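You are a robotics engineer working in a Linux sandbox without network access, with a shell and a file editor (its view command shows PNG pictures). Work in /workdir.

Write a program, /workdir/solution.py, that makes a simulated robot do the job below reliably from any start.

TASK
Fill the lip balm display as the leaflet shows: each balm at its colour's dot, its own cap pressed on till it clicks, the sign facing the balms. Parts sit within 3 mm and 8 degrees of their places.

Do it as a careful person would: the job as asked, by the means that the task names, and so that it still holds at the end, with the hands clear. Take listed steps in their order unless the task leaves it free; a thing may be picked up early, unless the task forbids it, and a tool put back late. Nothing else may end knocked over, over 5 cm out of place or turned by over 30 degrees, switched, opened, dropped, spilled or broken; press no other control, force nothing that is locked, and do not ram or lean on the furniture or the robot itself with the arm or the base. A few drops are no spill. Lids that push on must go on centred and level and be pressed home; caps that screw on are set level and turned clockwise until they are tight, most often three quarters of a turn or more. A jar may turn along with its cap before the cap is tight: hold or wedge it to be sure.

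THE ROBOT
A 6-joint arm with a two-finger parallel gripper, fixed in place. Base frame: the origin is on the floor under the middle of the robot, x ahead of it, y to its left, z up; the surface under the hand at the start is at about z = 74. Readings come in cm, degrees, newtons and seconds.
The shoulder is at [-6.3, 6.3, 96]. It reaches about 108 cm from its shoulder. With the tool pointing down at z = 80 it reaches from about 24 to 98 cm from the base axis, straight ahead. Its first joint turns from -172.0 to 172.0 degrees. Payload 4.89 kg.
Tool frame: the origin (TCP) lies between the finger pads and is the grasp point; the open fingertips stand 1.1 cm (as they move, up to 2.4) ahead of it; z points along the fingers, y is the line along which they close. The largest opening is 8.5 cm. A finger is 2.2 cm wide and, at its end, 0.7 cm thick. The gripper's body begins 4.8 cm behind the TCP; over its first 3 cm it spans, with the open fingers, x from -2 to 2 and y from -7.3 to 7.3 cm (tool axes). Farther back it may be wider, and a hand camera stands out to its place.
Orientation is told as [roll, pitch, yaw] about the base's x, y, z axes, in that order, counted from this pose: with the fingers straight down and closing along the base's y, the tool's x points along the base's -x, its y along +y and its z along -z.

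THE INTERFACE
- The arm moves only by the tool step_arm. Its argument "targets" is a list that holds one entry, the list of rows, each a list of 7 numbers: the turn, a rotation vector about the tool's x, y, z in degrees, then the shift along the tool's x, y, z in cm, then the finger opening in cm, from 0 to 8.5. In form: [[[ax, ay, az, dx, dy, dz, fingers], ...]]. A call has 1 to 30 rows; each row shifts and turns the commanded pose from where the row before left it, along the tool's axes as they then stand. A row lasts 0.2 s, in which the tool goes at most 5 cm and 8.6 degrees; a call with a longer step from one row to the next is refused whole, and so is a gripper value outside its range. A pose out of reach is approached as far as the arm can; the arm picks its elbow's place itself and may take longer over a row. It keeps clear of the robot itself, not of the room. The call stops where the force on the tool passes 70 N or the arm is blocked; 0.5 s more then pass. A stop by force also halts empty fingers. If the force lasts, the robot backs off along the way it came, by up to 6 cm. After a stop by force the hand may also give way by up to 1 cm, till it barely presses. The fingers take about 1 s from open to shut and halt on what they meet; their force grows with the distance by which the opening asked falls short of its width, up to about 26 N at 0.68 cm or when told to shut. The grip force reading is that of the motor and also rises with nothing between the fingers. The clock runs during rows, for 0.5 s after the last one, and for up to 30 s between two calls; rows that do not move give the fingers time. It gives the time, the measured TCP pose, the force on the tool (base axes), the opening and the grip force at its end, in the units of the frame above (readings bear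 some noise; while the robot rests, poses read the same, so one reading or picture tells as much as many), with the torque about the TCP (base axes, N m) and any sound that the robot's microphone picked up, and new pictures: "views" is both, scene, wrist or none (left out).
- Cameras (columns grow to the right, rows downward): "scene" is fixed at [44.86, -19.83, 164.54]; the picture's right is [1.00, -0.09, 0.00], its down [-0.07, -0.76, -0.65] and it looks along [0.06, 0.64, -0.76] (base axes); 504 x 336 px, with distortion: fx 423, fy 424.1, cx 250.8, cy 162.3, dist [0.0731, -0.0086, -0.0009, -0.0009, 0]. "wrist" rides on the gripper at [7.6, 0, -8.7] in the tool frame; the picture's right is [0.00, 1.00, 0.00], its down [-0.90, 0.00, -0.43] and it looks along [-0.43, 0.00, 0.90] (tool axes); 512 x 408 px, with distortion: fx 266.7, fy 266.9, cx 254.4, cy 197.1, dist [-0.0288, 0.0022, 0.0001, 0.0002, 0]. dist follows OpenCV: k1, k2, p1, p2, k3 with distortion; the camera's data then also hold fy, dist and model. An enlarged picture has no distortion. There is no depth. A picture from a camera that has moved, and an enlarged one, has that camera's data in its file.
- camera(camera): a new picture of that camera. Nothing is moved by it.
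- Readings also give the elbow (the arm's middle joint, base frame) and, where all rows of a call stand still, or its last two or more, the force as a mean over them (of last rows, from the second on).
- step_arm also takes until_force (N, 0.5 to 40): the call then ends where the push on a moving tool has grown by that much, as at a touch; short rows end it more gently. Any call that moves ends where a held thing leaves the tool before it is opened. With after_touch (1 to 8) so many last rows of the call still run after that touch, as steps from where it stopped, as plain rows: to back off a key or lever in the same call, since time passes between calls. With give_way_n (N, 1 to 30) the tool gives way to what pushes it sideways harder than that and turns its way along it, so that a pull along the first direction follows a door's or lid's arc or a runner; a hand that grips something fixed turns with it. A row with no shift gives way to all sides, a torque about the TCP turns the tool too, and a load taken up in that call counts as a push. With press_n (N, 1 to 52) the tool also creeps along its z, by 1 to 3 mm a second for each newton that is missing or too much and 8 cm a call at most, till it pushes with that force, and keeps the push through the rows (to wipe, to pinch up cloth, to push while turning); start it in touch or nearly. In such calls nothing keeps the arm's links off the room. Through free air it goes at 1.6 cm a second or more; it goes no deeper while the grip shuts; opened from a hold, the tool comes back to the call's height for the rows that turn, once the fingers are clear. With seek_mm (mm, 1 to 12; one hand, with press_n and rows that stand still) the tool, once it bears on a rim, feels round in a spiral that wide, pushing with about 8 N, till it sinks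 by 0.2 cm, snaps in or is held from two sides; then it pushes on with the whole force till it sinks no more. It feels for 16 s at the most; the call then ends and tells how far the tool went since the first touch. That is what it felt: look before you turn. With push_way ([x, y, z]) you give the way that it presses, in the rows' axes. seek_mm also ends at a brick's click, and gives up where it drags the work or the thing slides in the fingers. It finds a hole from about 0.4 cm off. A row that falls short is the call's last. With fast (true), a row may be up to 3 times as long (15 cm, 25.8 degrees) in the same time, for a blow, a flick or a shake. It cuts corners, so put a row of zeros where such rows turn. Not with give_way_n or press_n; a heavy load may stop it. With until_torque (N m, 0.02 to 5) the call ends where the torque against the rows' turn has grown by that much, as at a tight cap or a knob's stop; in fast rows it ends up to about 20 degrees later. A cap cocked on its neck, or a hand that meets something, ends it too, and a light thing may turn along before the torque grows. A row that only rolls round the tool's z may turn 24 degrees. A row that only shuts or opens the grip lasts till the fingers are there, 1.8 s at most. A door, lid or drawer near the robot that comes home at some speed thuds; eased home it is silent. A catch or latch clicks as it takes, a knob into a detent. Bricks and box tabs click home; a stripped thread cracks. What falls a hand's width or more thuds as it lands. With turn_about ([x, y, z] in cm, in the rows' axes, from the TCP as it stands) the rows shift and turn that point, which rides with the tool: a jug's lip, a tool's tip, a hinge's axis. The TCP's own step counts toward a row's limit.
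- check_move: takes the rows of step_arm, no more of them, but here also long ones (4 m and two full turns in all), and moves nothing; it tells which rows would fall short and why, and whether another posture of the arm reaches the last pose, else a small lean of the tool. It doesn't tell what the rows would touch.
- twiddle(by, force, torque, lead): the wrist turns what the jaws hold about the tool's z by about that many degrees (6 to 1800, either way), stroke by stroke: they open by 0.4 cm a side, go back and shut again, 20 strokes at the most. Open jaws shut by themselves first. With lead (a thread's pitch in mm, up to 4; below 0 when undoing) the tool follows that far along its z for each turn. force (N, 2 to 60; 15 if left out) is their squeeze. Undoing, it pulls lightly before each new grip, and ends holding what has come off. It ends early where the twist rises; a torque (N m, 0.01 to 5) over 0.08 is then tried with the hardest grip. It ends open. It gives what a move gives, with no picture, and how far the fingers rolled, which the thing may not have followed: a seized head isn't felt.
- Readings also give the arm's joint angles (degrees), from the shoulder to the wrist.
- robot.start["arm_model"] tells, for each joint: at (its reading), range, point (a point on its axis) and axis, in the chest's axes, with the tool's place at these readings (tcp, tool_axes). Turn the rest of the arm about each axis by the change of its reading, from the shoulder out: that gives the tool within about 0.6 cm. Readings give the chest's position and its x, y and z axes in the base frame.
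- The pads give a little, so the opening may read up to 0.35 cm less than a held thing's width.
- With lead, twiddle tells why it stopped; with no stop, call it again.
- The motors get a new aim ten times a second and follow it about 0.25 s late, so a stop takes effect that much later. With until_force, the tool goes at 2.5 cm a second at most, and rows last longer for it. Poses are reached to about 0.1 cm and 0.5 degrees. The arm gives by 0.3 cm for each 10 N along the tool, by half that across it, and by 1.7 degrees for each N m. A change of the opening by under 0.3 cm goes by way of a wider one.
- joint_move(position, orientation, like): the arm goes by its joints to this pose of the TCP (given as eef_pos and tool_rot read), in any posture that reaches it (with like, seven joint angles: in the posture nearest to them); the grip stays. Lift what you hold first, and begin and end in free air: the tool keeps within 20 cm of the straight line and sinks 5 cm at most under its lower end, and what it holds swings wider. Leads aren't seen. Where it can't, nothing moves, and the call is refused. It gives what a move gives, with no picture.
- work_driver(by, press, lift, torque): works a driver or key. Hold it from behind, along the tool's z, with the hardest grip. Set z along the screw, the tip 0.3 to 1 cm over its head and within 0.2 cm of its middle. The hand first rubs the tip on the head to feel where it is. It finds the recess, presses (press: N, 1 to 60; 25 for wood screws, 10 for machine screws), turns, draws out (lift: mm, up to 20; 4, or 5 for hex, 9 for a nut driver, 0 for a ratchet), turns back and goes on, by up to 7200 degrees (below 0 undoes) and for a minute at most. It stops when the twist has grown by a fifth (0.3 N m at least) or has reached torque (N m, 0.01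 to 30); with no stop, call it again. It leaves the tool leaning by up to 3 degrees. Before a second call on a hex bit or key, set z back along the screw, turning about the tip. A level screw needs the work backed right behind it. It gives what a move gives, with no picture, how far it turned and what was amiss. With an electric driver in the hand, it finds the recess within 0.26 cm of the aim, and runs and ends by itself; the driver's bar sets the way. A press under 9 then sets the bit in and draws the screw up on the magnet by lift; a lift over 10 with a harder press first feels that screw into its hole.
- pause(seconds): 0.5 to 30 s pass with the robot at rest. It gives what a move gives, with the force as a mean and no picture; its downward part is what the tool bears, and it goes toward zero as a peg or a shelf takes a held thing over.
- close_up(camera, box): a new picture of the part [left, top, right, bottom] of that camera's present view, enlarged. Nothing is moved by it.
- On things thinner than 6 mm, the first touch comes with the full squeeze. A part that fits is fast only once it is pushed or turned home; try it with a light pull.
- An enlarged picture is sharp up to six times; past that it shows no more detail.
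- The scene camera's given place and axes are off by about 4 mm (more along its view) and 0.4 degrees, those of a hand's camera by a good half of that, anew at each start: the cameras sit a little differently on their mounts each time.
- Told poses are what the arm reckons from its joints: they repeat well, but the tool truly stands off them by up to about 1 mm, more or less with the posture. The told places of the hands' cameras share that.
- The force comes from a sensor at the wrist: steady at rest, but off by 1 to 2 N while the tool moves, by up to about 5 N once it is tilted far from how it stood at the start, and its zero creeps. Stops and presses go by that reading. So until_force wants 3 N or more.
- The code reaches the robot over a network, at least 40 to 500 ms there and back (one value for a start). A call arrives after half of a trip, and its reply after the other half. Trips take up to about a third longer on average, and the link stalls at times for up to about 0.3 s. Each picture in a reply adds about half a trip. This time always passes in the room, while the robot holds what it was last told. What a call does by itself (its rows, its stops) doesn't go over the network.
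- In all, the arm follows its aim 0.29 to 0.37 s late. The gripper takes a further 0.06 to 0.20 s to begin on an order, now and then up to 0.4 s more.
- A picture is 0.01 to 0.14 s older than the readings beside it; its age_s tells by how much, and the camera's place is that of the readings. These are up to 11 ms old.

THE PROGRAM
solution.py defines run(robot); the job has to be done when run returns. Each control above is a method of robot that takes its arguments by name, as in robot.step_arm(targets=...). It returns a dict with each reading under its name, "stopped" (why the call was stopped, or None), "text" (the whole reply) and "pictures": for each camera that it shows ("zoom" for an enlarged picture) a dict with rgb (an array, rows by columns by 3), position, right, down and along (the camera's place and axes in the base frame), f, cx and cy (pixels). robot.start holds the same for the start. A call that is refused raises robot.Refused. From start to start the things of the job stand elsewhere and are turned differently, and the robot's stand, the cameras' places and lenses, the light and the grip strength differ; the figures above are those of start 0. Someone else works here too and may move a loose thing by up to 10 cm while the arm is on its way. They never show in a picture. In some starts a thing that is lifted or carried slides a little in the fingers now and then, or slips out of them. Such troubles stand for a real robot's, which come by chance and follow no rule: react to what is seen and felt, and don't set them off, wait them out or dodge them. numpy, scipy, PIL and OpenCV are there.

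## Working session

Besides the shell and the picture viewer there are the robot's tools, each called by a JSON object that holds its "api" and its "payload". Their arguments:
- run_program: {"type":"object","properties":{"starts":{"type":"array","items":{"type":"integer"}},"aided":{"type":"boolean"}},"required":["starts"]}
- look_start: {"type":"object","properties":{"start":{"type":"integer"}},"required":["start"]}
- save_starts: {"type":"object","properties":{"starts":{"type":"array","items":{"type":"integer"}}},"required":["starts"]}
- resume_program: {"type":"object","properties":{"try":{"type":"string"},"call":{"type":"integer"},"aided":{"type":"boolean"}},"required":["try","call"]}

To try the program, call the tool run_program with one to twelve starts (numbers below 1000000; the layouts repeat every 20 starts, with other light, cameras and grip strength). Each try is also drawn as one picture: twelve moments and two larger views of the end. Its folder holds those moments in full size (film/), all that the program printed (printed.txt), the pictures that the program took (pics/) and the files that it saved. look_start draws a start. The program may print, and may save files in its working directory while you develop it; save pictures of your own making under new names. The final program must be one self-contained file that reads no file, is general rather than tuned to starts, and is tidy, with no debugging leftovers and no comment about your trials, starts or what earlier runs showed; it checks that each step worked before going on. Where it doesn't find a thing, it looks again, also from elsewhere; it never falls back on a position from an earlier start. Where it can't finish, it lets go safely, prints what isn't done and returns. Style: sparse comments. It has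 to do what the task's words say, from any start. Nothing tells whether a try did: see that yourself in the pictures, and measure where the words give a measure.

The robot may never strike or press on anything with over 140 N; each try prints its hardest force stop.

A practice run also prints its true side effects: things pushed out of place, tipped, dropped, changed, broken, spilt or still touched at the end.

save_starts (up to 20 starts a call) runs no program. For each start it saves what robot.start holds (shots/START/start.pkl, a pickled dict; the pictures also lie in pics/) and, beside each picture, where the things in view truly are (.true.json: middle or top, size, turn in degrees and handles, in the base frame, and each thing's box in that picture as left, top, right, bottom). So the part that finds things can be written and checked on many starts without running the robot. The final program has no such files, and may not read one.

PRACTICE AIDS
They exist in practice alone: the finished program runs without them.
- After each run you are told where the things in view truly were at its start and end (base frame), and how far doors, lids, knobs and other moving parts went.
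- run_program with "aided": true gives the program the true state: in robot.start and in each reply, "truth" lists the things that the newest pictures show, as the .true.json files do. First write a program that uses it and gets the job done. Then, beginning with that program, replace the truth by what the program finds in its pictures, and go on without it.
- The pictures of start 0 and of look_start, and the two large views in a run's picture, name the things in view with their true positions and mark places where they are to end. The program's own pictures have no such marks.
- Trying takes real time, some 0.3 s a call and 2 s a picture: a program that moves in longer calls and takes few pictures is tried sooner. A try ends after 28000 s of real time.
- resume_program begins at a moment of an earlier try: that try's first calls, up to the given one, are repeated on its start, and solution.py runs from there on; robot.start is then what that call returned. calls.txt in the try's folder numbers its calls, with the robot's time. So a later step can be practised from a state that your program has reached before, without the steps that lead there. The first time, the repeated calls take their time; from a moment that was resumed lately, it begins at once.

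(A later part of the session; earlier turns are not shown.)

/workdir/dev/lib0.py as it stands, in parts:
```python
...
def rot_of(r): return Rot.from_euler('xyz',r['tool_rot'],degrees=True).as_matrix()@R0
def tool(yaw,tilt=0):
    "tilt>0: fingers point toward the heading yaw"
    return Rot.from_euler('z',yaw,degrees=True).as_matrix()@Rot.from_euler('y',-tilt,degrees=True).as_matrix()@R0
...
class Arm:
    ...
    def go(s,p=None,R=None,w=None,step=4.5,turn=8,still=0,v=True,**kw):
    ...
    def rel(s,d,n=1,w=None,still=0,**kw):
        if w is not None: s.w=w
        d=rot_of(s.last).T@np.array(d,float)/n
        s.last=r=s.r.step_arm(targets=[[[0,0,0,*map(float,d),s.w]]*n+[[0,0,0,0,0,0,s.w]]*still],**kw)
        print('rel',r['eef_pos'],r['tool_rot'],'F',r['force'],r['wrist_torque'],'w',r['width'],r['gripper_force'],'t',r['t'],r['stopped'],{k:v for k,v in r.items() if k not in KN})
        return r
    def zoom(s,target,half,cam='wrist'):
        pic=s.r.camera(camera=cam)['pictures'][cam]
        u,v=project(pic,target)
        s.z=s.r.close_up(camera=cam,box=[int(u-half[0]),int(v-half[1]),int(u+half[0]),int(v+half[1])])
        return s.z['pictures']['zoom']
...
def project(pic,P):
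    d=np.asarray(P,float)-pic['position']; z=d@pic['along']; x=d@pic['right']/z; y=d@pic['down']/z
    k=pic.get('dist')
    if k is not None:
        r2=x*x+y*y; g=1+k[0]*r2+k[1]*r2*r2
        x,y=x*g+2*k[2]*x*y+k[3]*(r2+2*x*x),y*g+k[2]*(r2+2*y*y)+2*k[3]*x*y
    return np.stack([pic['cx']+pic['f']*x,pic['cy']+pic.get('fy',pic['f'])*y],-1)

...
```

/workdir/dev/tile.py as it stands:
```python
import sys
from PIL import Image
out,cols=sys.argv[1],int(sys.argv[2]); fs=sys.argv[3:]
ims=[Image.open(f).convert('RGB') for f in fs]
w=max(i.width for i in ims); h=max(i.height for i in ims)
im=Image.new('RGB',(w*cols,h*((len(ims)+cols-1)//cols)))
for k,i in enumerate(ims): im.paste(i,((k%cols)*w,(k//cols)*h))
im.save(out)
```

```bash
cd /workdir; cut -c1-230 runs/004_start4/printed.txt | head -95 | sed -e "s/'hardest press of base, trunk or arm so far'/HP/" -e 's/, / /g'; ls runs/004_start4/pics | grep png | tr '\n' ' '
```

```text
go [51.86 38.83 83.5 ] err [ 0.01 -0.05 -0.  ] [-0.08  0.34 -0.08] F [-0.9 0.6 -0.9] w 8.53 0.0 t 2.2 None [29.9 38.1 0.0 82.4 95.9 96.2 -13.7]
go [51.86 38.83 83.5 ] err [ 0.03  0.06 -0.01] [ 0.16 -0.55 -0.07] F [-1.8 0.2 -0.5] w 8.53 0.0 t 3.5 None [30.0 37.8 0.0 83.0 97.0 96.4 -13.5]
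go [60.1  37.17 83.5 ] err [-3.45 -0.35  0.21] [-0.36  0.49  0.16] F [-1.4 0.5 -0.3] w 8.53 0.0 t 5.9 stopped in row 2: the arm was blocked; the commanded pose is now the measured one [26.7 41.1 0.0 76.7 93.4 97.8 -16.7]
go [60.1  37.17 83.5 ] err [-2.77 -0.99  0.28] [-0.15  0.28  0.16] F [-1.4 0.6 -1.3] w 8.53 0.1 t 7.7 stopped in row 3: the arm was blocked (hand on something outside); the commanded pose is now the measured one [26.0 41.1 0.0
go [49.38 36.35 84.11] err [-0.06  0.03 -0.03] [ 0.07 -0.21  0.17] F [0.1 -0.9 0.4] w 8.53 0.1 t 10.0 None [24.0 20.2 0.0 121.9 156.3 84.6 -20.5]
go [49.38 36.35 84.11] err [ 0.06 -0.02  0.  ] [-0.35  0.08 -0.35] F [0.2 -0.9 0.9] w 8.53 0.1 t 11.3 None [24.0 20.2 0.0 121.5 155.6 85.1 -20.0]
go [49.38 36.35 92.  ] err [ 0.03 -0.02  0.01] [0.14 0.14 0.1 ] F [-1.3 0.1 -0.2] w 3.55 0.0 t 14.8 None [26.1 15.9 0.0 105.9 121.8 89.8 71.0]
go [27.6 47.  92. ] err [-0.06 -0.01  0.04] [0.14 0.   0.2 ] F [-1.2 0.3 -0.4] w 3.55 0.1 t 16.9 None [50.3 9.7 0.0 113.8 123.6 89.9 95.1]
go [27.6 47.  85. ] err [-0.06 -0.07 -0.03] [ 0.07  0.21 -0.2 ] F [-1.9 -0.6 0.2] w 3.55 0.1 t 18.2 None [50.2 16.4 0.0 118.3 134.6 89.8 95.4]
go [27.6 47.  79.4] err [0.07 0.   0.01] [-0.21 -0.21  0.2 ] F [-0.1 -0.4 -0.6] w 3.55 0.0 t 19.5 None [50.4 23.1 0.0 120.2 143.3 90.3 95.2]
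rel [27.67 47.0 79.42] [0.0 -0.3 -44.8] F [-0.1 -0.4 -0.4] [0.07 -0.04 0.04] w 1.55 32.4 t 21.4 None {'mean force': [-0.22 -0.43 -0.37] HP: '56 N' 'stops so far': 2}
rel [27.67 47.0 79.42] [0.0 -0.3 -44.8] F [0.1 -0.4 -0.1] [0.07 0.0 0.03] w 1.55 32.3 t 22.6 None {'mean force': [-0.16 -0.5 -0.3] HP: '56 N' 'stops so far': 2}
go [27.6 47.  88. ] err [-0.02 -0.05  0.04] [ 0.21  0.07 -0.4 ] F [-1.1 -0.4 -0.9] w 1.55 32.8 t 23.7 None [50.2 13.3 0.0 116.6 130.0 89.8 95.6]
   TRUE green lip balm [27.6 47.0 85.8] 78.0 0 [82.6 89.0]
go [50.38 37.36 88.  ] err [ 0.1   0.11 -0.01] [ 0.14 -0.14  0.2 ] F [-0.5 0.2 -0.5] w 1.55 32.7 t 26.0 None [26.8 20.9 0.0 106.0 127.1 89.9 71.6]
go [50.38 37.36 83.5 ] err [-0.03  0.05  0.02] [-0.35  0.07  0.2 ] F [-0.6 -0.3 0.5] w 1.55 32.9 t 26.9 None [26.9 25.0 0.0 108.1 132.8 90.3 71.7]
go [50.38 37.36 83.5 ] err [ 0.06 -0.02  0.01] [ 0.14 -0.14 -0.3 ] F [-0.9 -0.2 -0.8] w 1.55 33.0 t 28.3 None [26.7 24.8 0.0 108.5 133.5 89.9 72.0]
   TRUE green lip balm [50.4 37.4 81.3] 78.0 0 [78.1 84.5]
rel [50.43 37.35 83.22] [0.2 0.0 -45.3] F [-0.2 0.5 -0.2] [-0.09 -0.01 0.02] w 1.55 33.0 t 29.9 None {HP: '56 N' 'stops so far': 2}
rel [50.42 37.35 83.01] [0.2 0.0 -45.3] F [-0.7 -0.1 -0.3] [0.02 -0.1 0.02] w 1.55 33.2 t 31.1 None {HP: '56 N' 'stops so far': 2}
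rel [50.4 37.36 82.73] [0.2 0.0 -45.3] F [-0.4 -0.5 0.2] [0.08 -0.05 0.02] w 1.55 32.8 t 32.2 None {HP: '56 N' 'stops so far': 2}
rel [50.4 37.35 82.52] [0.2 0.0 -45.3] F [-0.3 0.0 -0.2] [0.0 -0.04 0.02] w 1.55 32.8 t 33.4 None {HP: '56 N' 'stops so far': 2}
rel [50.41 37.34 82.21] [0.2 0.0 -45.3] F [0.1 0.1 -0.3] [-0.02 0.01 0.0] w 1.55 33.1 t 34.5 None {HP: '56 N' 'stops so far': 2}
rel [50.43 37.35 82.0] [0.2 0.0 -45.3] F [-0.5 -0.1 0.1] [0.0 -0.07 -0.01] w 1.55 33.0 t 35.7 None {HP: '56 N' 'stops so far': 2}
rel [50.42 37.32 81.69] [0.2 0.0 -45.3] F [-0.6 -0.5 -0.6] [0.07 -0.07 0.04] w 1.55 32.6 t 36.9 None {HP: '56 N' 'stops so far': 2}
rel [50.42 37.36 81.49] [0.2 0.0 -45.3] F [0.1 -0.6 -0.6] [0.07 0.03 0.01] w 1.55 32.5 t 38.0 None {HP: '56 N' 'stops so far': 2}
rel [50.4 37.35 81.22] [0.2 0.0 -45.3] F [-0.2 -0.3 0.7] [0.03 0.0 0.03] w 1.55 32.6 t 39.2 None {HP: '56 N' 'stops so far': 2}
rel [50.41 37.35 81.21] [0.2 0.0 -45.3] F [-0.9 -1.0 4.6] [0.06 0.01 0.02] w 1.55 32.7 t 40.3 None {HP: '56 N' 'stops so far': 2}
rel [50.42 37.36 81.2] [0.2 0.0 -45.3] F [-2.0 -1.8 11.9] [0.03 0.13 0.05] w 1.55 32.6 t 41.5 None {HP: '56 N' 'stops so far': 2}
   TRUE marble display block [49.5 39.3 76.1] -45.0 0 [74.6 77.6]
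   TRUE green lip balm [50.4 37.4 79.0] 78.0 0 [75.8 82.2]
rel [50.42 37.35 81.21] [0.2 0.0 -45.3] F [-0.3 -0.2 -0.3] [0.02 -0.05 0.03] w 3.05 0.1 t 43.4 None {'mean force': [-0.09 -0.49 0.34] HP: '56 N' 'stops so far': 2}
rel [50.43 37.34 88.72] [0.2 0.0 -45.3] F [-0.5 -0.4 -1.0] [0.03 -0.06 0.01] w 3.05 0.2 t 45.0 None {HP: '56 N' 'stops so far': 2}
   TRUE marble display block [49.5 39.3 76.1] -45.0 0 [74.6 77.6]
   TRUE green lip balm [50.4 37.4 79.0] 78.0 0 [75.8 82.2]
go [53.8 23.3 88. ] err [-0.01 -0.05  0.03] [-0.07  0.07  0.3 ] F [-0.8 0.7 -0.5] w 3.05 0.0 t 46.7 None [11.4 15.1 0.0 114.1 129.1 90.0 56.1]
go [53.8 23.3 81. ] err [0.05 0.09 0.01] [-0.21  0.07 -0.2 ] F [-0.9 -0.5 -0.3] w 3.05 0.1 t 47.8 None [11.6 22.6 0.0 117.3 139.8 90.2 56.8]
go [53.8 23.3 77.6] err [ 0.01 -0.01 -0.04] [0.14 0.   0.2 ] F [-0.9 0.2 -0.3] w 3.05 0.0 t 49.0 None [11.3 26.7 0.0 118.6 145.3 89.8 56.1]
rel [53.8 23.29 77.57] [0.1 0.1 -44.9] F [-0.3 0.5 -0.6] [-0.07 -0.04 0.03] w 1.68 32.9 t 50.4 None {'mean force': [-0.49 0.44 -0.69] HP: '56 N' 'stops so far': 2}
go [53.8 23.3 90. ] err [-0.08 -0.03 -0.05] [0.07 0.07 0.1 ] F [0.6 -0.2 -0.1] w 1.68 32.9 t 51.7 None [11.3 13.3 0.0 112.9 126.2 89.9 56.2]
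   TRUE red balm cap [53.8 23.3 88.0] -119.0 0 [87.0 89.0]
go [53.8  23.3  77.62] err [0.07 0.01 0.01] [0.14 0.   0.1 ] F [-0.2 0.0 -0.1] w 1.68 32.8 t 54.3 None [11.3 26.6 0.0 118.4 145.1 89.9 56.2]
rel [53.86 23.31 77.62] [0.1 0.1 -44.9] F [0.2 -0.2 0.6] [0.04 0.01 0.02] w 3.0 0.0 t 55.7 None {'mean force': [0.27 -0.24 0.27] HP: '56 N' 'stops so far': 2}
rel [53.83 23.31 85.66] [0.1 0.1 -44.9] F [-0.4 -0.5 -0.6] [0.08 -0.05 0.0] w 3.0 0.0 t 57.3 None {HP: '56 N' 'stops so far': 2}
go [75.6 11.  88. ] err [ 0.01 -0.16  0.  ] [ 0.07 -0.07 -0.4 ] F [-0.5 -0.2 0.3] w 3.0 0.1 t 59.4 None [-2.1 35.3 0.0 82.8 118.2 90.0 43.2]
go [75.6 11.  81. ] err [-0.02  0.    0.02] [-0.5   0.07  0.2 ] F [-0.2 0.1 0.3] w 3.0 0.1 t 60.5 None [-1.8 40.4 0.0 85.7 126.0 90.5 43.0]
go [75.6 11.  77.6] err [ 0.01  0.   -0.01] [ 0.   -0.14  0.2 ] F [-0.3 -0.3 -0.7] w 3.0 0.0 t 61.7 None [-2.0 43.2 0.0 86.8 130.2 90.0 42.8]
rel [75.61 10.99 77.58] [0.0 0.4 -44.8] F [-0.6 -1.1 0.5] [0.15 -0.08 -0.01] w 1.73 32.6 t 63.1 None {'mean force': [-0.44 -0.55 0.45] HP: '56 N' 'stops so far': 2}
go [75.6 11.  90. ] err [-0.04  0.01  0.08] [-0.   -0.14 -0.3 ] F [-0.4 -0.3 -0.5] w 1.73 32.7 t 64.4 None [-2.0 34.0 0.0 81.7 115.9 90.0 43.4]
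go [50.38 37.36 90.  ] err [-0.07 -0.02 -0.1 ] [0.  0.  0.2] F [-0.3 0.3 -0.3] w 1.73 32.7 t 67.0 None [26.8 19.2 0.0 105.0 124.1 90.0 71.6]
go [50.38 37.36 86.  ] err [ 0.08 -0.01  0.02] [ 0.07  0.07 -0.4 ] F [-0.3 0.1 0.2] w 1.73 32.6 t 68.0 None [26.7 22.6 0.0 107.1 129.7 89.9 72.0]
go [50.38 37.36 86.  ] err [-0.04  0.07 -0.05] [0.07 0.07 0.1 ] F [-1.1 0.3 0.3] w 1.73 33.5 t 69.3 None [26.8 22.6 0.0 107.2 129.7 89.9 71.6]
   TRUE green lip balm [50.4 37.4 79.0] 78.0 0 [75.8 82.2]
   TRUE green balm cap [50.4 37.4 84.0] -54.0 0 [83.0 85.0]
rel [50.34 37.45 85.87] [0.0 0.1 -44.9] F [-0.8 -0.4 0.4] [0.05 -0.1 0.0] w 1.73 33.0 t 70.9 None {HP: '56 N' 'stops so far': 2}
rel [50.35 37.43 85.64] [0.0 0.1 -44.9] F [-0.3 0.6 0.0] [-0.09 -0.02 0.02] w 1.73 32.6 t 72.1 None {HP: '56 N' 'stops so far': 2}
rel [50.34 37.45 85.55] [0.0 0.1 -44.9] F [-0.6 0.1 -0.2] [-0.01 -0.09 0.01] w 1.73 33.0 t 73.2 None {HP: '56 N' 'stops so far': 2}
rel [50.34 37.43 85.35] [0.0 0.1 -44.9] F [-0.2 0.1 -0.4] [-0.01 -0.05 0.01] w 1.73 32.9 t 74.5 None {HP: '56 N' 'stops so far': 2}
rel [50.34 37.45 85.24] [0.0 0.1 -44.9] F [-0.4 -0.4 0.4] [0.04 -0.07 0.01] w 1.73 32.3 t 75.6 None {HP: '56 N' 'stops so far': 2}
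rel [50.34 37.44 85.02] [0.0 0.1 -44.9] F [-0.5 0.2 0.5] [-0.01 -0.06 0.02] w 1.73 32.7 t 76.8 None {HP: '56 N' 'stops so far': 2}
rel [50.32 37.42 84.93] [0.0 0.1 -44.9] F [-0.5 -0.2 0.2] [0.03 -0.05 0.02] w 1.73 32.7 t 77.9 None {HP: '56 N' 'stops so far': 2}
rel [50.34 37.44 84.76] [0.0 0.1 -44.9] F [0.0 -0.4 0.0] [0.06 0.0 0.02] w 1.73 32.4 t 79.1 None {HP: '56 N' 'stops so far': 2}
rel [50.34 37.44 84.66] [0.0 0.1 -44.9] F [-0.2 0.0 -0.5] [0.0 -0.01 0.03] w 1.73 32.6 t 80.3 None {HP: '56 N' 'stops so far': 2}
rel [50.33 37.42 84.46] [0.0 0.0 -44.9] F [-0.7 -0.3 1.0] [0.04 -0.1 0.01] w 1.73 32.8 t 81.4 None {HP: '56 N' 'stops so far': 2}
rel [50.35 37.41 84.37] [0.0 0.1 -44.9] F [-0.6 0.1 0.7] [0.0 -0.09 0.0] w 1.73 33.2 t 82.6 None {HP: '56 N' 'stops so far': 2}
rel [50.34 37.42 84.15] [0.0 0.1 -44.9] F [0.0 0.3 0.1] [-0.04 0.0 0.0] w 1.73 32.4 t 83.7 None {HP: '56 N' 'stops so far': 2}
rel [50.34 37.43 84.05] [0.0 0.1 -44.9] F [-0.4 0.6 -0.6] [-0.09 -0.06 0.01] w 1.73 32.2 t 84.9 None {HP: '56 N' 'stops so far': 2}
rel [50.33 37.43 83.83] [0.0 0.1 -44.9] F [0.0 0.2 -0.7] [-0.04 -0.01 0.02] w 1.73 32.5 t 86.0 None {HP: '56 N' 'stops so far': 2}
rel [50.34 37.43 83.77] [0.0 0.1 -44.9] F [-0.3 0.3 1.3] [-0.04 -0.05 0.01] w 1.73 33.2 t 87.2 None {HP: '56 N' 'stops so far': 2}
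rel [50.36 37.45 83.74] [0.1 0.0 -44.9] F [-0.4 0.0 5.3] [-0.03 -0.02 0.01] w 1.73 32.6 t 88.4 None {HP: '56 N' 'stops so far': 2}
rel [50.39 37.42 83.73] [0.1 0.0 -44.9] F [-0.9 0.3 7.3] [-0.06 -0.07 0.03] w 1.73 32.4 t 89.5 None {HP: '56 N' 'stops so far': 2}
rel [50.44 37.43 83.72] [0.1 0.0 -44.9] F [-0.4 0.0 9.2] [-0.06 0.02 0.03] w 1.73 32.1 t 90.7 None {HP: '56 N' 'stops so far': 2}
rel [50.37 37.43 83.62] [0.1 0.0 -44.9] F [-0.6 -1.6 12.4] [0.13 0.03 0.02] w 1.73 33.1 t 91.8 None {'heard': 'snap' HP: '56 N' 'stops so far': 2}
rel [50.4 37.44 83.62] [0.0 0.0 -44.9] F [-1.8 -1.3 14.8] [-0.03 0.07 0.0] w 1.73 33.1 t 93.0 None {HP: '56 N' 'stops so far': 2}
rel [50.42 37.4 83.61] [0.2 0.1 -44.8] F [-2.6 -0.7 18.7] [0.02 0.04 0.0] w 1.73 33.2 t 94.2 None {HP: '56 N' 'stops so far': 2}
rel [50.42 37.45 83.61] [0.1 -0.1 -44.9] F [-2.8 -1.5 21.1] [-0.1 0.03 0.01] w 1.73 32.4 t 95.3 None {HP: '56 N' 'stops so far': 2}
rel [50.42 37.42 83.6] [0.3 -0.1 -44.9] F [-3.1 -1.4 25.4] [-0.02 -0.02 0.01] w 1.73 32.9 t 96.5 None {HP: '56 N' 'stops so far': 2}
rel [50.45 37.41 83.58] [0.4 -0.2 -44.9] F [-3.1 -2.4 26.8] [0.03 -0.04 0.02] w 1.73 32.2 t 97.6 None {HP: '56 N' 'stops so far': 2}
rel [50.5 37.38 83.43] [0.3 -0.2 -44.8] F [-3.2 -2.0 27.9] [-0.11 0.06 0.02] w 1.68 33.0 t 98.8 None {HP: '56 N' 'stops so far': 2}
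t: 98.8
eef_pos: [50.5 37.38 83.43]
tool_rot: [0.3 -0.2 -44.8]
force: [-3.2 -2.0 27.9]
wrist_torque: [-0.11 0.06 0.02]
width: 1.68
gripper_force: 33.0
joint angles: [26.8 25.1 0.0 108.4 133.8 90.1 71.6]
elbow: [21.71 8.7 134.5]
joints allow a turn about the tool's z of: [100.0 -240.0]
chest position: [-0.04 -0.03 95.99]
chest axes: [[1.0 0.0 0.0005] [0.0 1.0 0.0004] [-0.0005 -0.0004 1.0]]
hardest press of base trunk or arm so far: 56 N
stops so far: 2
   TRUE marble display block [49.5 39.3 76.1] -45.0 0 [74.6 77.6]
   TRUE green lip balm [50.5 37.4 79.0] 76.0 1 [75.7 82.2]
000_scene.png 000_wrist.png 003_wrist.png 004_zoom.png 008_wrist.png 009_zoom.png 013_wrist.png 014_zoom.png 020_wrist.png 021_zoom.png 026_scene.png 030_wrist.png 031_zoom.png 032_scene.png 046_scene.png 049_scene.png 056_scene.png 057_wrist.png 058_zoom.png 073_wrist.png 074_zoom.png 075_scene.png 106_scene.png 109_scene.png 110_wrist.png 111_zoom.png 120_wrist.png 121_scene.png 125_wrist.png 126_scene.png 142_scene.png 
```

```bash
cd /workdir; P=runs/004_start4/pics; python3 dev/tile.py pics/a.png 3 $P/004_zoom.png $P/009_zoom.png $P/014_zoom.png $P/021_zoom.png $P/031_zoom.png $P/074_zoom.png $P/111_zoom.png $P/125_wrist.png $P/030_wrist.png
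```

```text
(no output)
```

View /workdir/pics/a.png

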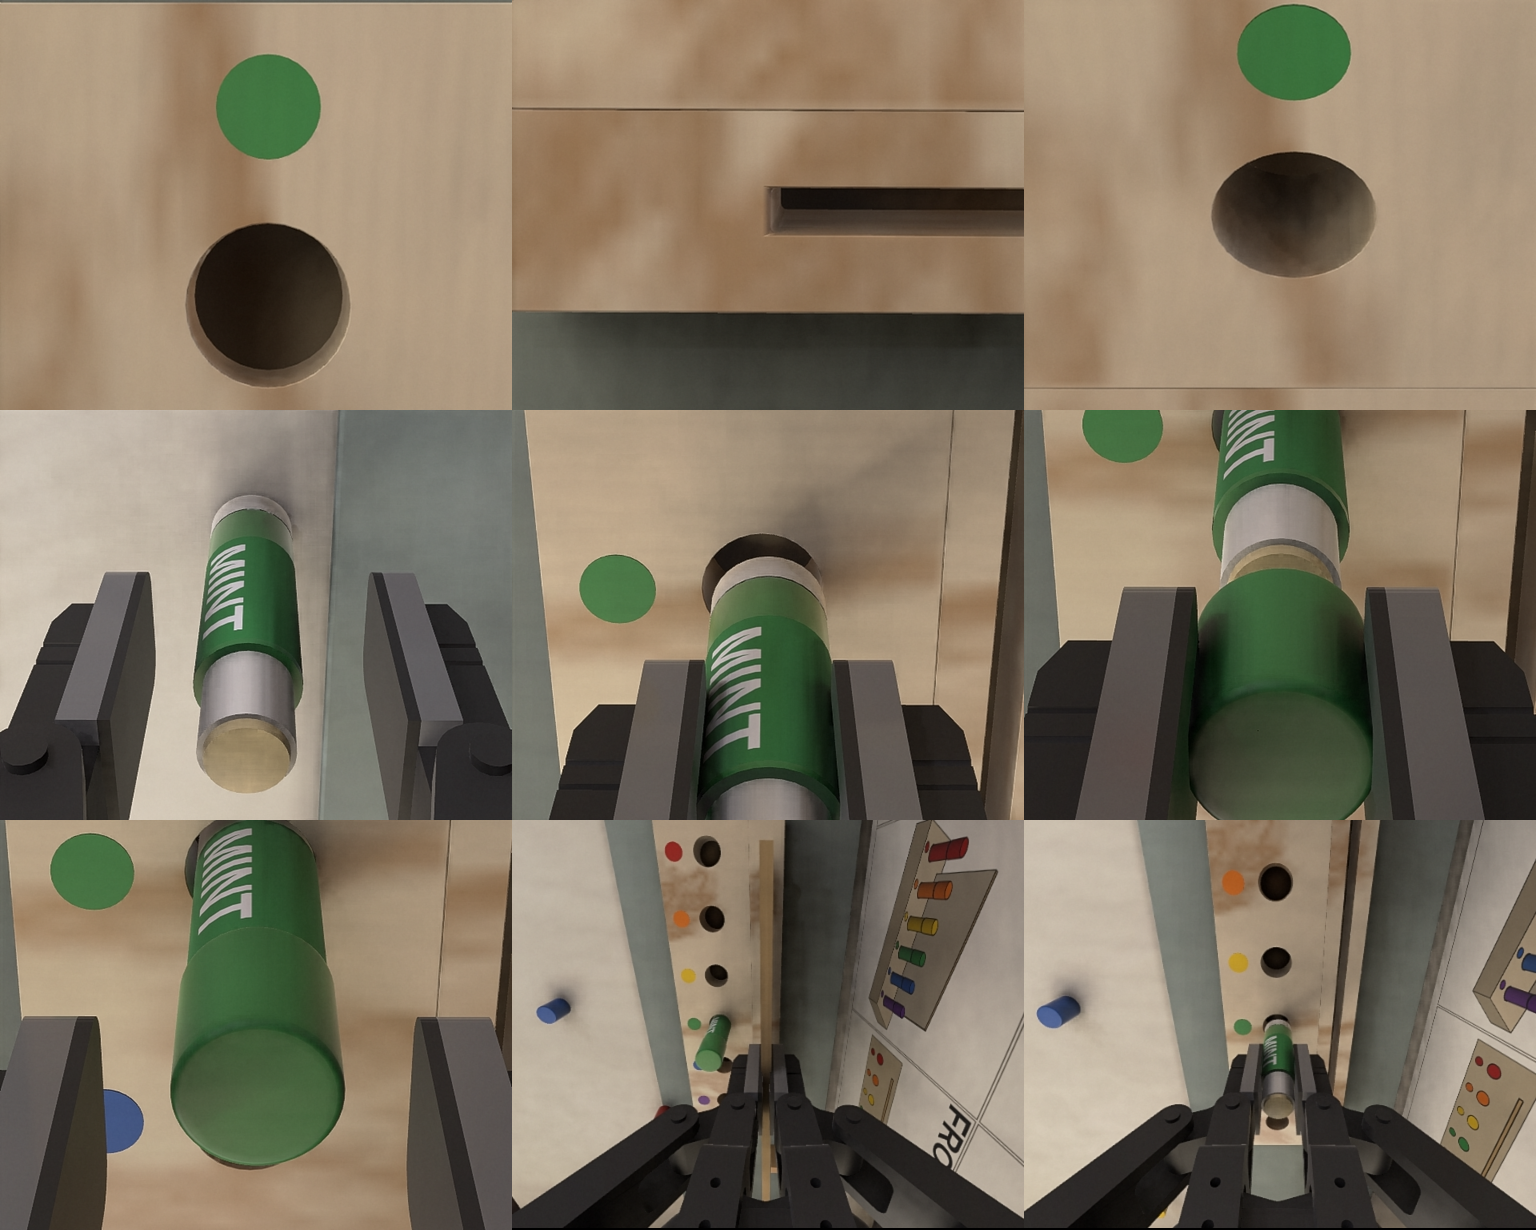

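View /workdir/runs/004_start4/film.png

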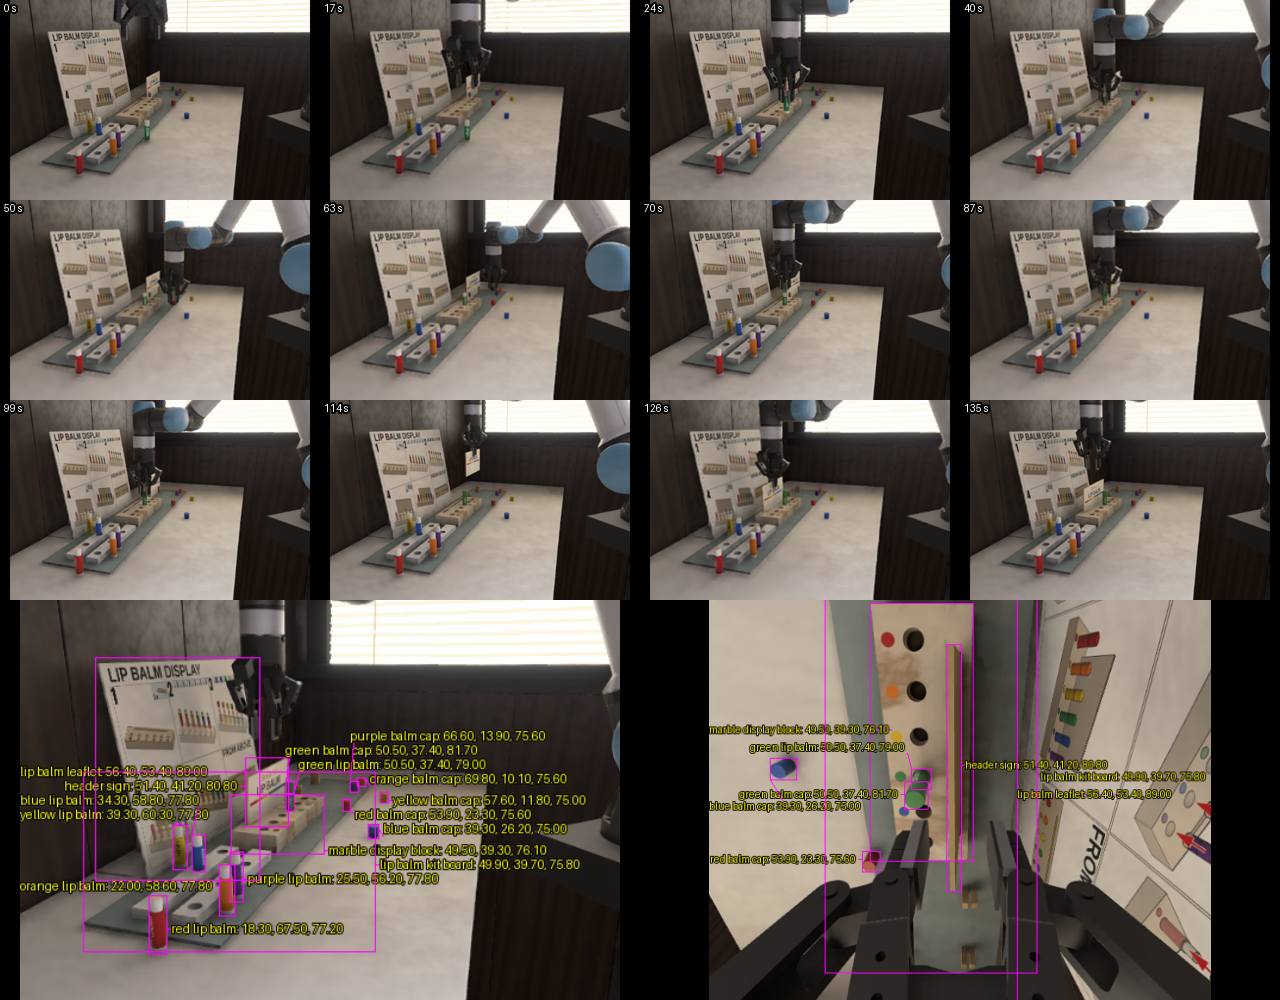

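```bash
cd /workdir && cat > dev/mat0.py <<'EOF'
exec(open('/workdir/dev/lib0.py').read())
import json,time
def ortho(pic,c,half,res,z):
    g=np.arange(-half,half+1e-6,res); X,Y=np.meshgrid(c[0]+g,c[1]+g)
    P=np.stack([X,Y,np.full_like(X,z)],-1); uv=project(pic,P).astype(np.float32)
    d=P-pic['position']; ok=(d@pic['along']>0.6*np.linalg.norm(d,axis=-1))
    h,w=pic['rgb'].shape[:2]; ok&=(uv[...,0]>0)&(uv[...,0]<w-1)&(uv[...,1]>0)&(uv[...,1]<h-1)
    return cv2.remap(pic['rgb'],uv[...,0],uv[...,1],cv2.INTER_LINEAR),ok
ims=[]
for i in range(20):
    s=pickle.load(open(f'shots/{i}/start.pkl','rb')); pic=s['pictures']['scene']
    T={t['name']:t for t in json.load(open(f'shots/{i}/pics/000_scene.true.json'))['things']}
    sg=np.array(T['header sign']['centre'][:2]); M=sg-[21.55,-15.9]
    C=pic['position']+pic['along']*(74-pic['position'][2])/pic['along'][2]
    U=np.array([1,-1])/2**.5;V=np.array([1,1])/2**.5
    uv=np.array([[(np.array(t['centre'][:2])-M)@U,(np.array(t['centre'][:2])-M)@V] for n,t in T.items() if 'kit' not in n and 'leaf' not in n])
    print(i,'M',M.round(1),(M@U).round(1),(M@V).round(1),'C-M',(C[:2]-M).round(1),uv.min(0).round(0),uv.max(0).round(0),'blk',uv[0].round(1),T.get('lip balm leaflet') and ((np.array(T['lip balm leaflet']['centre'][:2])-M)@np.array([U,V]).T).round(1))
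    if i in (0,6,11,15,17,18):
        gu,gv=np.meshgrid(np.arange(-75,75,.15),np.arange(30,-45,-.15)); P=np.dstack([M+gu[...,None]*U+gv[...,None]*V,np.full_like(gu,74.3)])
        q=project(pic,P).astype(np.float32); im=cv2.remap(pic['rgb'],q[...,0],q[...,1],cv2.INTER_CUBIC)
        for u in range(-70,71,10): cv2.line(im,(int((u+75)/.15),0),(int((u+75)/.15),499),(0,255,255),1) if u in(-60,-40,0,40,60) else None
        for v in (20,0,-30): cv2.line(im,(0,int((30-v)/.15)),(999,int((30-v)/.15)),(0,255,255),1)
        ims.append(im)
cv2.imwrite('pics/a.png',np.vstack([np.hstack(ims[i:i+2]) for i in (0,2)])[...,::-1])
EOF
python3 dev/mat0.py
cat > solution.py <<'EOF'
exec(open('/workdir/dev/lib0.py').read())
def run(robot):
    a=Arm(robot)
    sc=robot.start['pictures']['scene']
    P=np.array([28,38,88.]); az=np.degrees(np.arctan2(*(P-sc['position'])[1::-1]))
    for yaw,w in ((az,8.5),(az,3),(az+90,3),(az+180,1.6)):
        a.go(P,tool(yaw),w=w,still=3)
        z=a.zoom(P+[0,0,11],(85,68),'scene'); pickle.dump((z,{k:v for k,v in a.last.items() if k!='pictures'}),open(f'g{int(yaw-az)}_{w}.pkl','wb'))
    R=tool(45)
    for d in ([10,0,0],[0,5,0],[0,0,-3],[1,0,0],[.3,0,0],[-.1,0,0],[-.1,0,0],[0,0,2]):
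        a.rel(d,n=int(np.linalg.norm(d)//4+1))
        for s in (0.5,1,2):
            r=robot.pause(seconds=s); print('    ',r['eef_pos'],r['tool_rot'])
        a.last=r
    print(robot.check_move(targets=[[[0,0,0,-80,0,0,3]]])['text'])
EOF
```

```text
0 M [57.  53.8] 2.2 78.3 C-M [-4.9  2.8] [-44. -13.] [42.  6.] blk [  6.1 -11. ] None
1 M [49.9 46.7] 2.2 68.3 C-M [ -7.4 -15.4] [-43. -21.] [43.  6.] blk [ -3.  -10.6] [-1.9 14.7]
2 M [60.4 50.3] 7.2 78.3 C-M [  5. -13.] [-36. -21.] [42.  8.] blk [-0.4 -9.4] [ 0.  14.2]
3 M [60.4 57.3] 2.2 83.3 C-M [ 9.1 -5. ] [-39. -18.] [42.  7.] blk [ 8.9 -8.5] None
4 M [49.9 39.7] 7.2 63.3 C-M [ 25.5 -20.5] [-42. -17.] [39.  7.] blk [ 0.  -0.5] [-5.2 14.6]
5 M [57.  53.8] 2.2 78.3 C-M [ 4.1 -4.8] [-43. -15.] [36.  7.] blk [-1.7 -5.3] None
6 M [57.  39.7] 12.2 68.3 C-M [-7.6 -6.7] [-43. -18.] [33.  8.] blk [ -7.2 -17.1] None
7 M [60.4 50.3] 7.2 78.3 C-M [ 6.6 -9.1] [-31. -17.] [44.  6.] blk [ 4.7 -7.6] [ 0.  14.2]
8 M [67.6 43.2] 17.2 78.3 C-M [ 8.6 -5.7] [-40. -17.] [33.  5.] blk [ 3.6 -5.4] None
9 M [57.  39.7] 12.2 68.3 C-M [ 17.1 -11.4] [-43. -14.] [44.  6.] blk [ -3.9 -11.6] [-0.  14.1]
10 M [53.4 50.3] 2.2 73.3 C-M [  8.3 -13.3] [-38. -12.] [42.  7.] blk [ 0.  -0.5] None
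11 M [64.  46.7] 12.3 78.3 C-M [-3.1 -9.2] [-43. -17.] [43.  6.] blk [ -6.7 -12.5] None
12 M [60.4 43.2] 12.2 73.3 C-M [29.4 -4.5] [-41. -19.] [48.  8.] blk [-1.6 -8.5] [-0.  14.1]
13 M [49.9 39.7] 7.2 63.3 C-M [  1.4 -12.2] [-39. -24.] [42.  8.] blk [-4.1 -6.2] None
14 M [53.4 57.3] -2.7 78.3 C-M [ -5.4 -14.3] [-38. -22.] [38.  7.] blk [-4.3 -8.3] None
15 M [49.9 53.8] -2.8 73.3 C-M [-0.5 -8.8] [-34. -25.] [46.  7.] blk [-1. -4.] None
16 M [57.  39.7] 12.2 68.3 C-M [ 8.2 -5.1] [-38. -18.] [36.  8.] blk [ -5.3 -11. ] None
17 M [53.4 50.3] 2.2 73.4 C-M [-5.9 -1.8] [-44. -15.] [39.  8.] blk [ -2.4 -10.4] None
18 M [60.4 50.3] 7.2 78.3 C-M [-1.7 -8.6] [-42. -17.] [51.  5.] blk [ 0.  -0.5] None
19 M [57.  46.7] 7.2 73.3 C-M [4.3 0.2] [-47. -17.] [38.  9.] blk [-10.6  -7.2] None
```

View /workdir/pics/a.png

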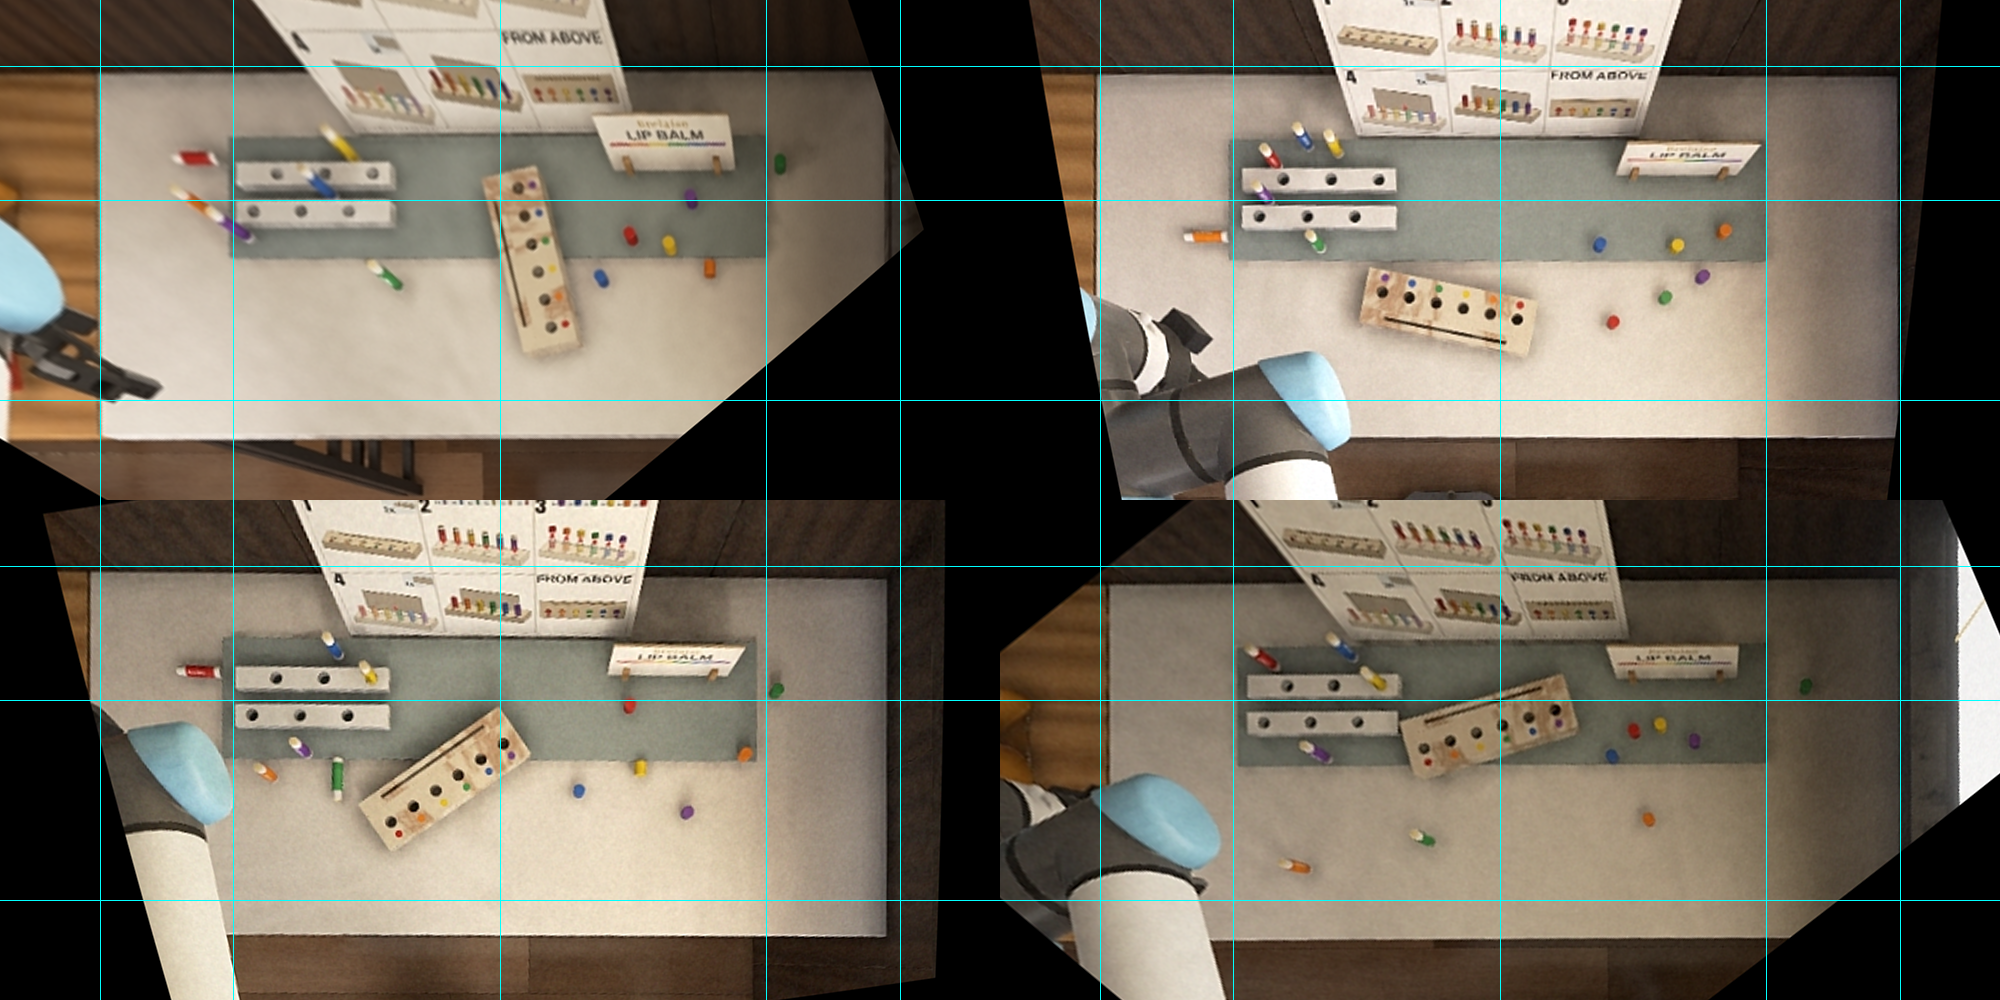

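{"api": "run_program", "payload": {"starts": [4]}}

```text
start 4: the program ran to its end; ended at 63 s after 45 calls; force stops 0; side effects: none; picture: runs/005_start4/film.png
truly, at the start (base frame, cm): marble display block middle [49.5, 39.3, 76.1], turned -45.0 degrees; red lip balm middle [18.3, 67.5, 77.2], turned -150.0 degrees; orange lip balm middle [22.0, 58.6, 77.8], turned -18.0 degrees; yellow lip balm middle [39.3, 60.2, 77.8], turned -112.0 degrees; green lip balm middle [27.6, 47.0, 77.2], turned 78.0 degrees; blue lip balm middle [34.3, 58.8, 77.8], turned -45.0 degrees; purple lip balm middle [25.5, 56.2, 77.8], turned -24.0 degrees; header sign middle [71.4, 23.8, 79.6], turned -45.0 degrees; red balm cap middle [53.8, 23.3, 75.6], turned -119.0 degrees; orange balm cap middle [69.8, 10.1, 75.6], turned -144.0 degrees; yellow balm cap middle [57.6, 11.8, 75.0], turned -103.0 degrees; green balm cap middle [75.6, 11.0, 75.6], turned -54.0 degrees; blue balm cap middle [39.3, 26.2, 75.0], turned 156.0 degrees; purple balm cap middle [66.6, 13.9, 75.6], turned 10.0 degrees; lip balm leaflet middle [56.5, 53.7, 89.0], turned -45.0 degrees; lip balm kit board middle [49.9, 39.7, 75.8], turned -45.0 degrees
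truly, at the end (base frame, cm): marble display block middle [49.5, 39.3, 76.1], turned -45.0 degrees; red lip balm middle [18.3, 67.5, 77.2], turned -150.0 degrees; orange lip balm middle [22.0, 58.6, 77.8], turned -18.0 degrees; yellow lip balm middle [39.3, 60.2, 77.8], turned -112.0 degrees; green lip balm middle [27.6, 47.0, 77.2], turned 78.0 degrees; blue lip balm middle [34.3, 58.8, 77.8], turned -45.0 degrees; purple lip balm middle [25.5, 56.2, 77.8], turned -24.0 degrees; header sign middle [71.4, 23.8, 79.6], turned -45.0 degrees; red balm cap middle [53.8, 23.3, 75.6], turned -119.0 degrees; orange balm cap middle [69.8, 10.1, 75.6], turned -144.0 degrees; yellow balm cap middle [57.6, 11.8, 75.0], turned -103.0 degrees; green balm cap middle [75.6, 11.0, 75.6], turned -54.0 degrees; blue balm cap middle [39.3, 26.2, 75.0], turned 156.0 degrees; purple balm cap middle [66.6, 13.9, 75.6], turned 10.0 degrees; lip balm kit board middle [49.9, 39.7, 75.8], turned -45.0 degrees; lip balm leaflet middle [56.5, 53.7, 89.0], turned -45.0 degrees
t 2.1 None [42.1, 3.4, 0.0, 128.6, 132.2, 90.0, 72.6]
go [28. 38. 88.] err [ 0.01  0.11 -0.04] [-0.36 -0.02 -0.27] F [-0.7, -0.1, 0.7] w 3.05 0.0 t 4.0 None [42.4, 3.8, 0.0, 128.1, 131.7, 90.2, 73.4]
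go [28. 38. 88.] err [-0.04 -0.05 -0.04] [ 0.22 -0.02 -0.07] F [-0.2, -0.2, -1.0] w 3.05 0.0 t 8.1 None [42.1, 3.5, 0.0, 128.6, 132.3, 89.8, -17.1]
go [28. 38. 88.] err [-0.03 -0.03 -0.03] [-0.02  0.36  0.03] F [-0.1, 1.2, -1.0] w 1.55 0.1 t 12.2 None [42.1, 3.6, 0.0, 128.3, 131.6, 89.8, -107.3]
rel [38.0, 37.97, 88.04] [0.3, -0.4, 149.3] F [-0.3, -0.3, -0.3] [0.01, -0.03, 0.02] w 1.55 0.1 t 13.8 None {}
     [37.99, 37.98, 88.04] [0.2, -0.3, 149.3]
     [37.99, 37.98, 88.04] [0.2, -0.3, 149.3]
     [38.0, 37.98, 88.04] [0.2, -0.3, 149.3]
rel [38.01, 43.03, 88.0] [0.3, -0.2, 149.3] F [-1.6, -0.1, -0.2] [0.02, -0.23, 0.0] w 1.55 0.2 t 20.3 None {}
     [38.01, 43.03, 88.02] [0.2, -0.3, 149.3]
     [38.01, 43.03, 88.02] [0.2, -0.3, 149.3]
     [38.01, 43.03, 88.02] [0.2, -0.3, 149.3]
rel [37.98, 42.96, 85.01] [0.3, -0.3, 149.3] F [-0.1, 0.1, -0.6] [-0.04, -0.03, 0.02] w 1.55 0.0 t 26.5 None {}
     [37.98, 42.98, 85.01] [0.2, -0.3, 149.3]
     [37.97, 42.98, 85.01] [0.2, -0.3, 149.3]
     [37.97, 42.98, 85.01] [0.2, -0.3, 149.3]
rel [39.0, 42.97, 85.02] [0.2, -0.3, 149.3] F [-0.5, -0.9, 0.2] [0.13, -0.08, 0.03] w 1.55 0.1 t 32.8 None {}
     [38.99, 42.96, 85.02] [0.2, -0.3, 149.3]
     [38.99, 42.96, 85.02] [0.2, -0.3, 149.3]
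     [38.99, 42.96, 85.02] [0.2, -0.3, 149.3]
rel [39.34, 43.0, 84.99] [0.2, -0.3, 149.3] F [-0.4, -0.4, 0.0] [0.05, -0.06, 0.02] w 1.55 0.1 t 39.0 None {}
     [39.33, 43.0, 85.0] [0.2, -0.3, 149.3]
     [39.33, 43.0, 84.99] [0.2, -0.3, 149.3]
     [39.33, 43.0, 84.99] [0.2, -0.3, 149.3]
rel [39.24, 43.04, 85.01] [0.2, -0.3, 149.3] F [-0.3, -0.4, -0.5] [0.04, -0.06, 0.03] w 1.55 0.2 t 45.3 None {}
     [39.24, 43.03, 85.01] [0.2, -0.3, 149.3]
     [39.24, 43.03, 85.01] [0.2, -0.3, 149.3]
     [39.24, 43.03, 85.01] [0.2, -0.3, 149.3]
rel [39.11, 42.99, 85.01] [0.2, -0.3, 149.3] F [-0.2, -0.2, -1.1] [0.03, -0.01, 0.04] w 1.55 0.1 t 51.5 None {}
     [39.11, 42.99, 85.0] [0.2, -0.3, 149.3]
     [39.11, 42.99, 85.0] [0.2, -0.3, 149.3]
     [39.11, 42.99, 85.0] [0.2, -0.3, 149.3]
rel [39.1, 42.98, 86.97] [0.2, -0.3, 149.3] F [-0.7, -1.0, -1.0] [0.14, -0.09, 0.02] w 1.55 0.1 t 57.8 None {}
     [39.1, 42.99, 87.01] [0.2, -0.3, 149.3]
     [39.1, 42.99, 87.01] [0.2, -0.3, 149.3]
     [39.1, 42.99, 87.01] [0.2, -0.3, 149.3]
every row is in reach
```

```bash
cd /workdir && cat > dev/g0.py <<'EOF'
exec(open('/workdir/dev/lib0.py').read())
ims=[]
for f,ax in (('g0_8.5',1),('g0_3',1),('g90_3',0),('g180_1.6',1)):
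    z,r=pickle.load(open(f'runs/005_start4/{f}.pkl','rb')); R=rot_of(r); p=np.array(r['eef_pos'])
    s=0.05
    a,b=np.meshgrid(np.arange(-12,12,s),np.arange(-28,4,s))
    P=p+a[...,None]*R[:,ax]+b[...,None]*R[:,2]
    q=project(z,P).astype(np.float32); im=cv2.remap(z['rgb'],q[...,0],q[...,1],cv2.INTER_CUBIC)
    im=(255*(im/255.)**.5).astype(np.uint8)
    for u in range(-12,12,2):
        for v in range(-28,4,2): cv2.circle(im,(int((u+12)/s),int((v+28)/s)),1+2*(u%10==0 and v%10==0),(255,0,0),-1)
    ims.append(im)
cv2.imwrite('pics/a.png',np.hstack(ims)[...,::-1])
pic=pickle.load(open('shots/0/start.pkl','rb'))['pictures']['scene']
for uv in ((408,1),(503,31),(503,18)):
    d=pic['along']+pic['right']*(uv[0]-pic['cx'])/pic['f']+pic['down']*(uv[1]-pic['cy'])/pic['f']
    V=np.array([1,1,0])/2**.5;U=np.array([1,-1,0])/2**.5
    for v in (19,9,0):
        P=pic['position']+d*(78.3+v-pic['position']@V)/(d@V); print(uv,v,P@U-2.2,P[2])
EOF
python3 dev/g0.py
```

```text
(408, 1) 19 17.616898343335667 121.72115239744517
(408, 1) 9 20.873867619871497 127.10032910660922
(408, 1) 0 23.805139968753725 131.94158814485687
(503, 31) 19 35.66622529178969 122.38411676473065
(503, 31) 9 36.65572300910919 127.68000766208095
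(503, 31) 0 37.54627095469675 132.44630946969622
(503, 18) 19 34.69434397960228 124.55602328418921
(503, 18) 9 35.80593562544401 129.57906543342756
(503, 18) 0 36.80636810670156 134.0998033677421
```

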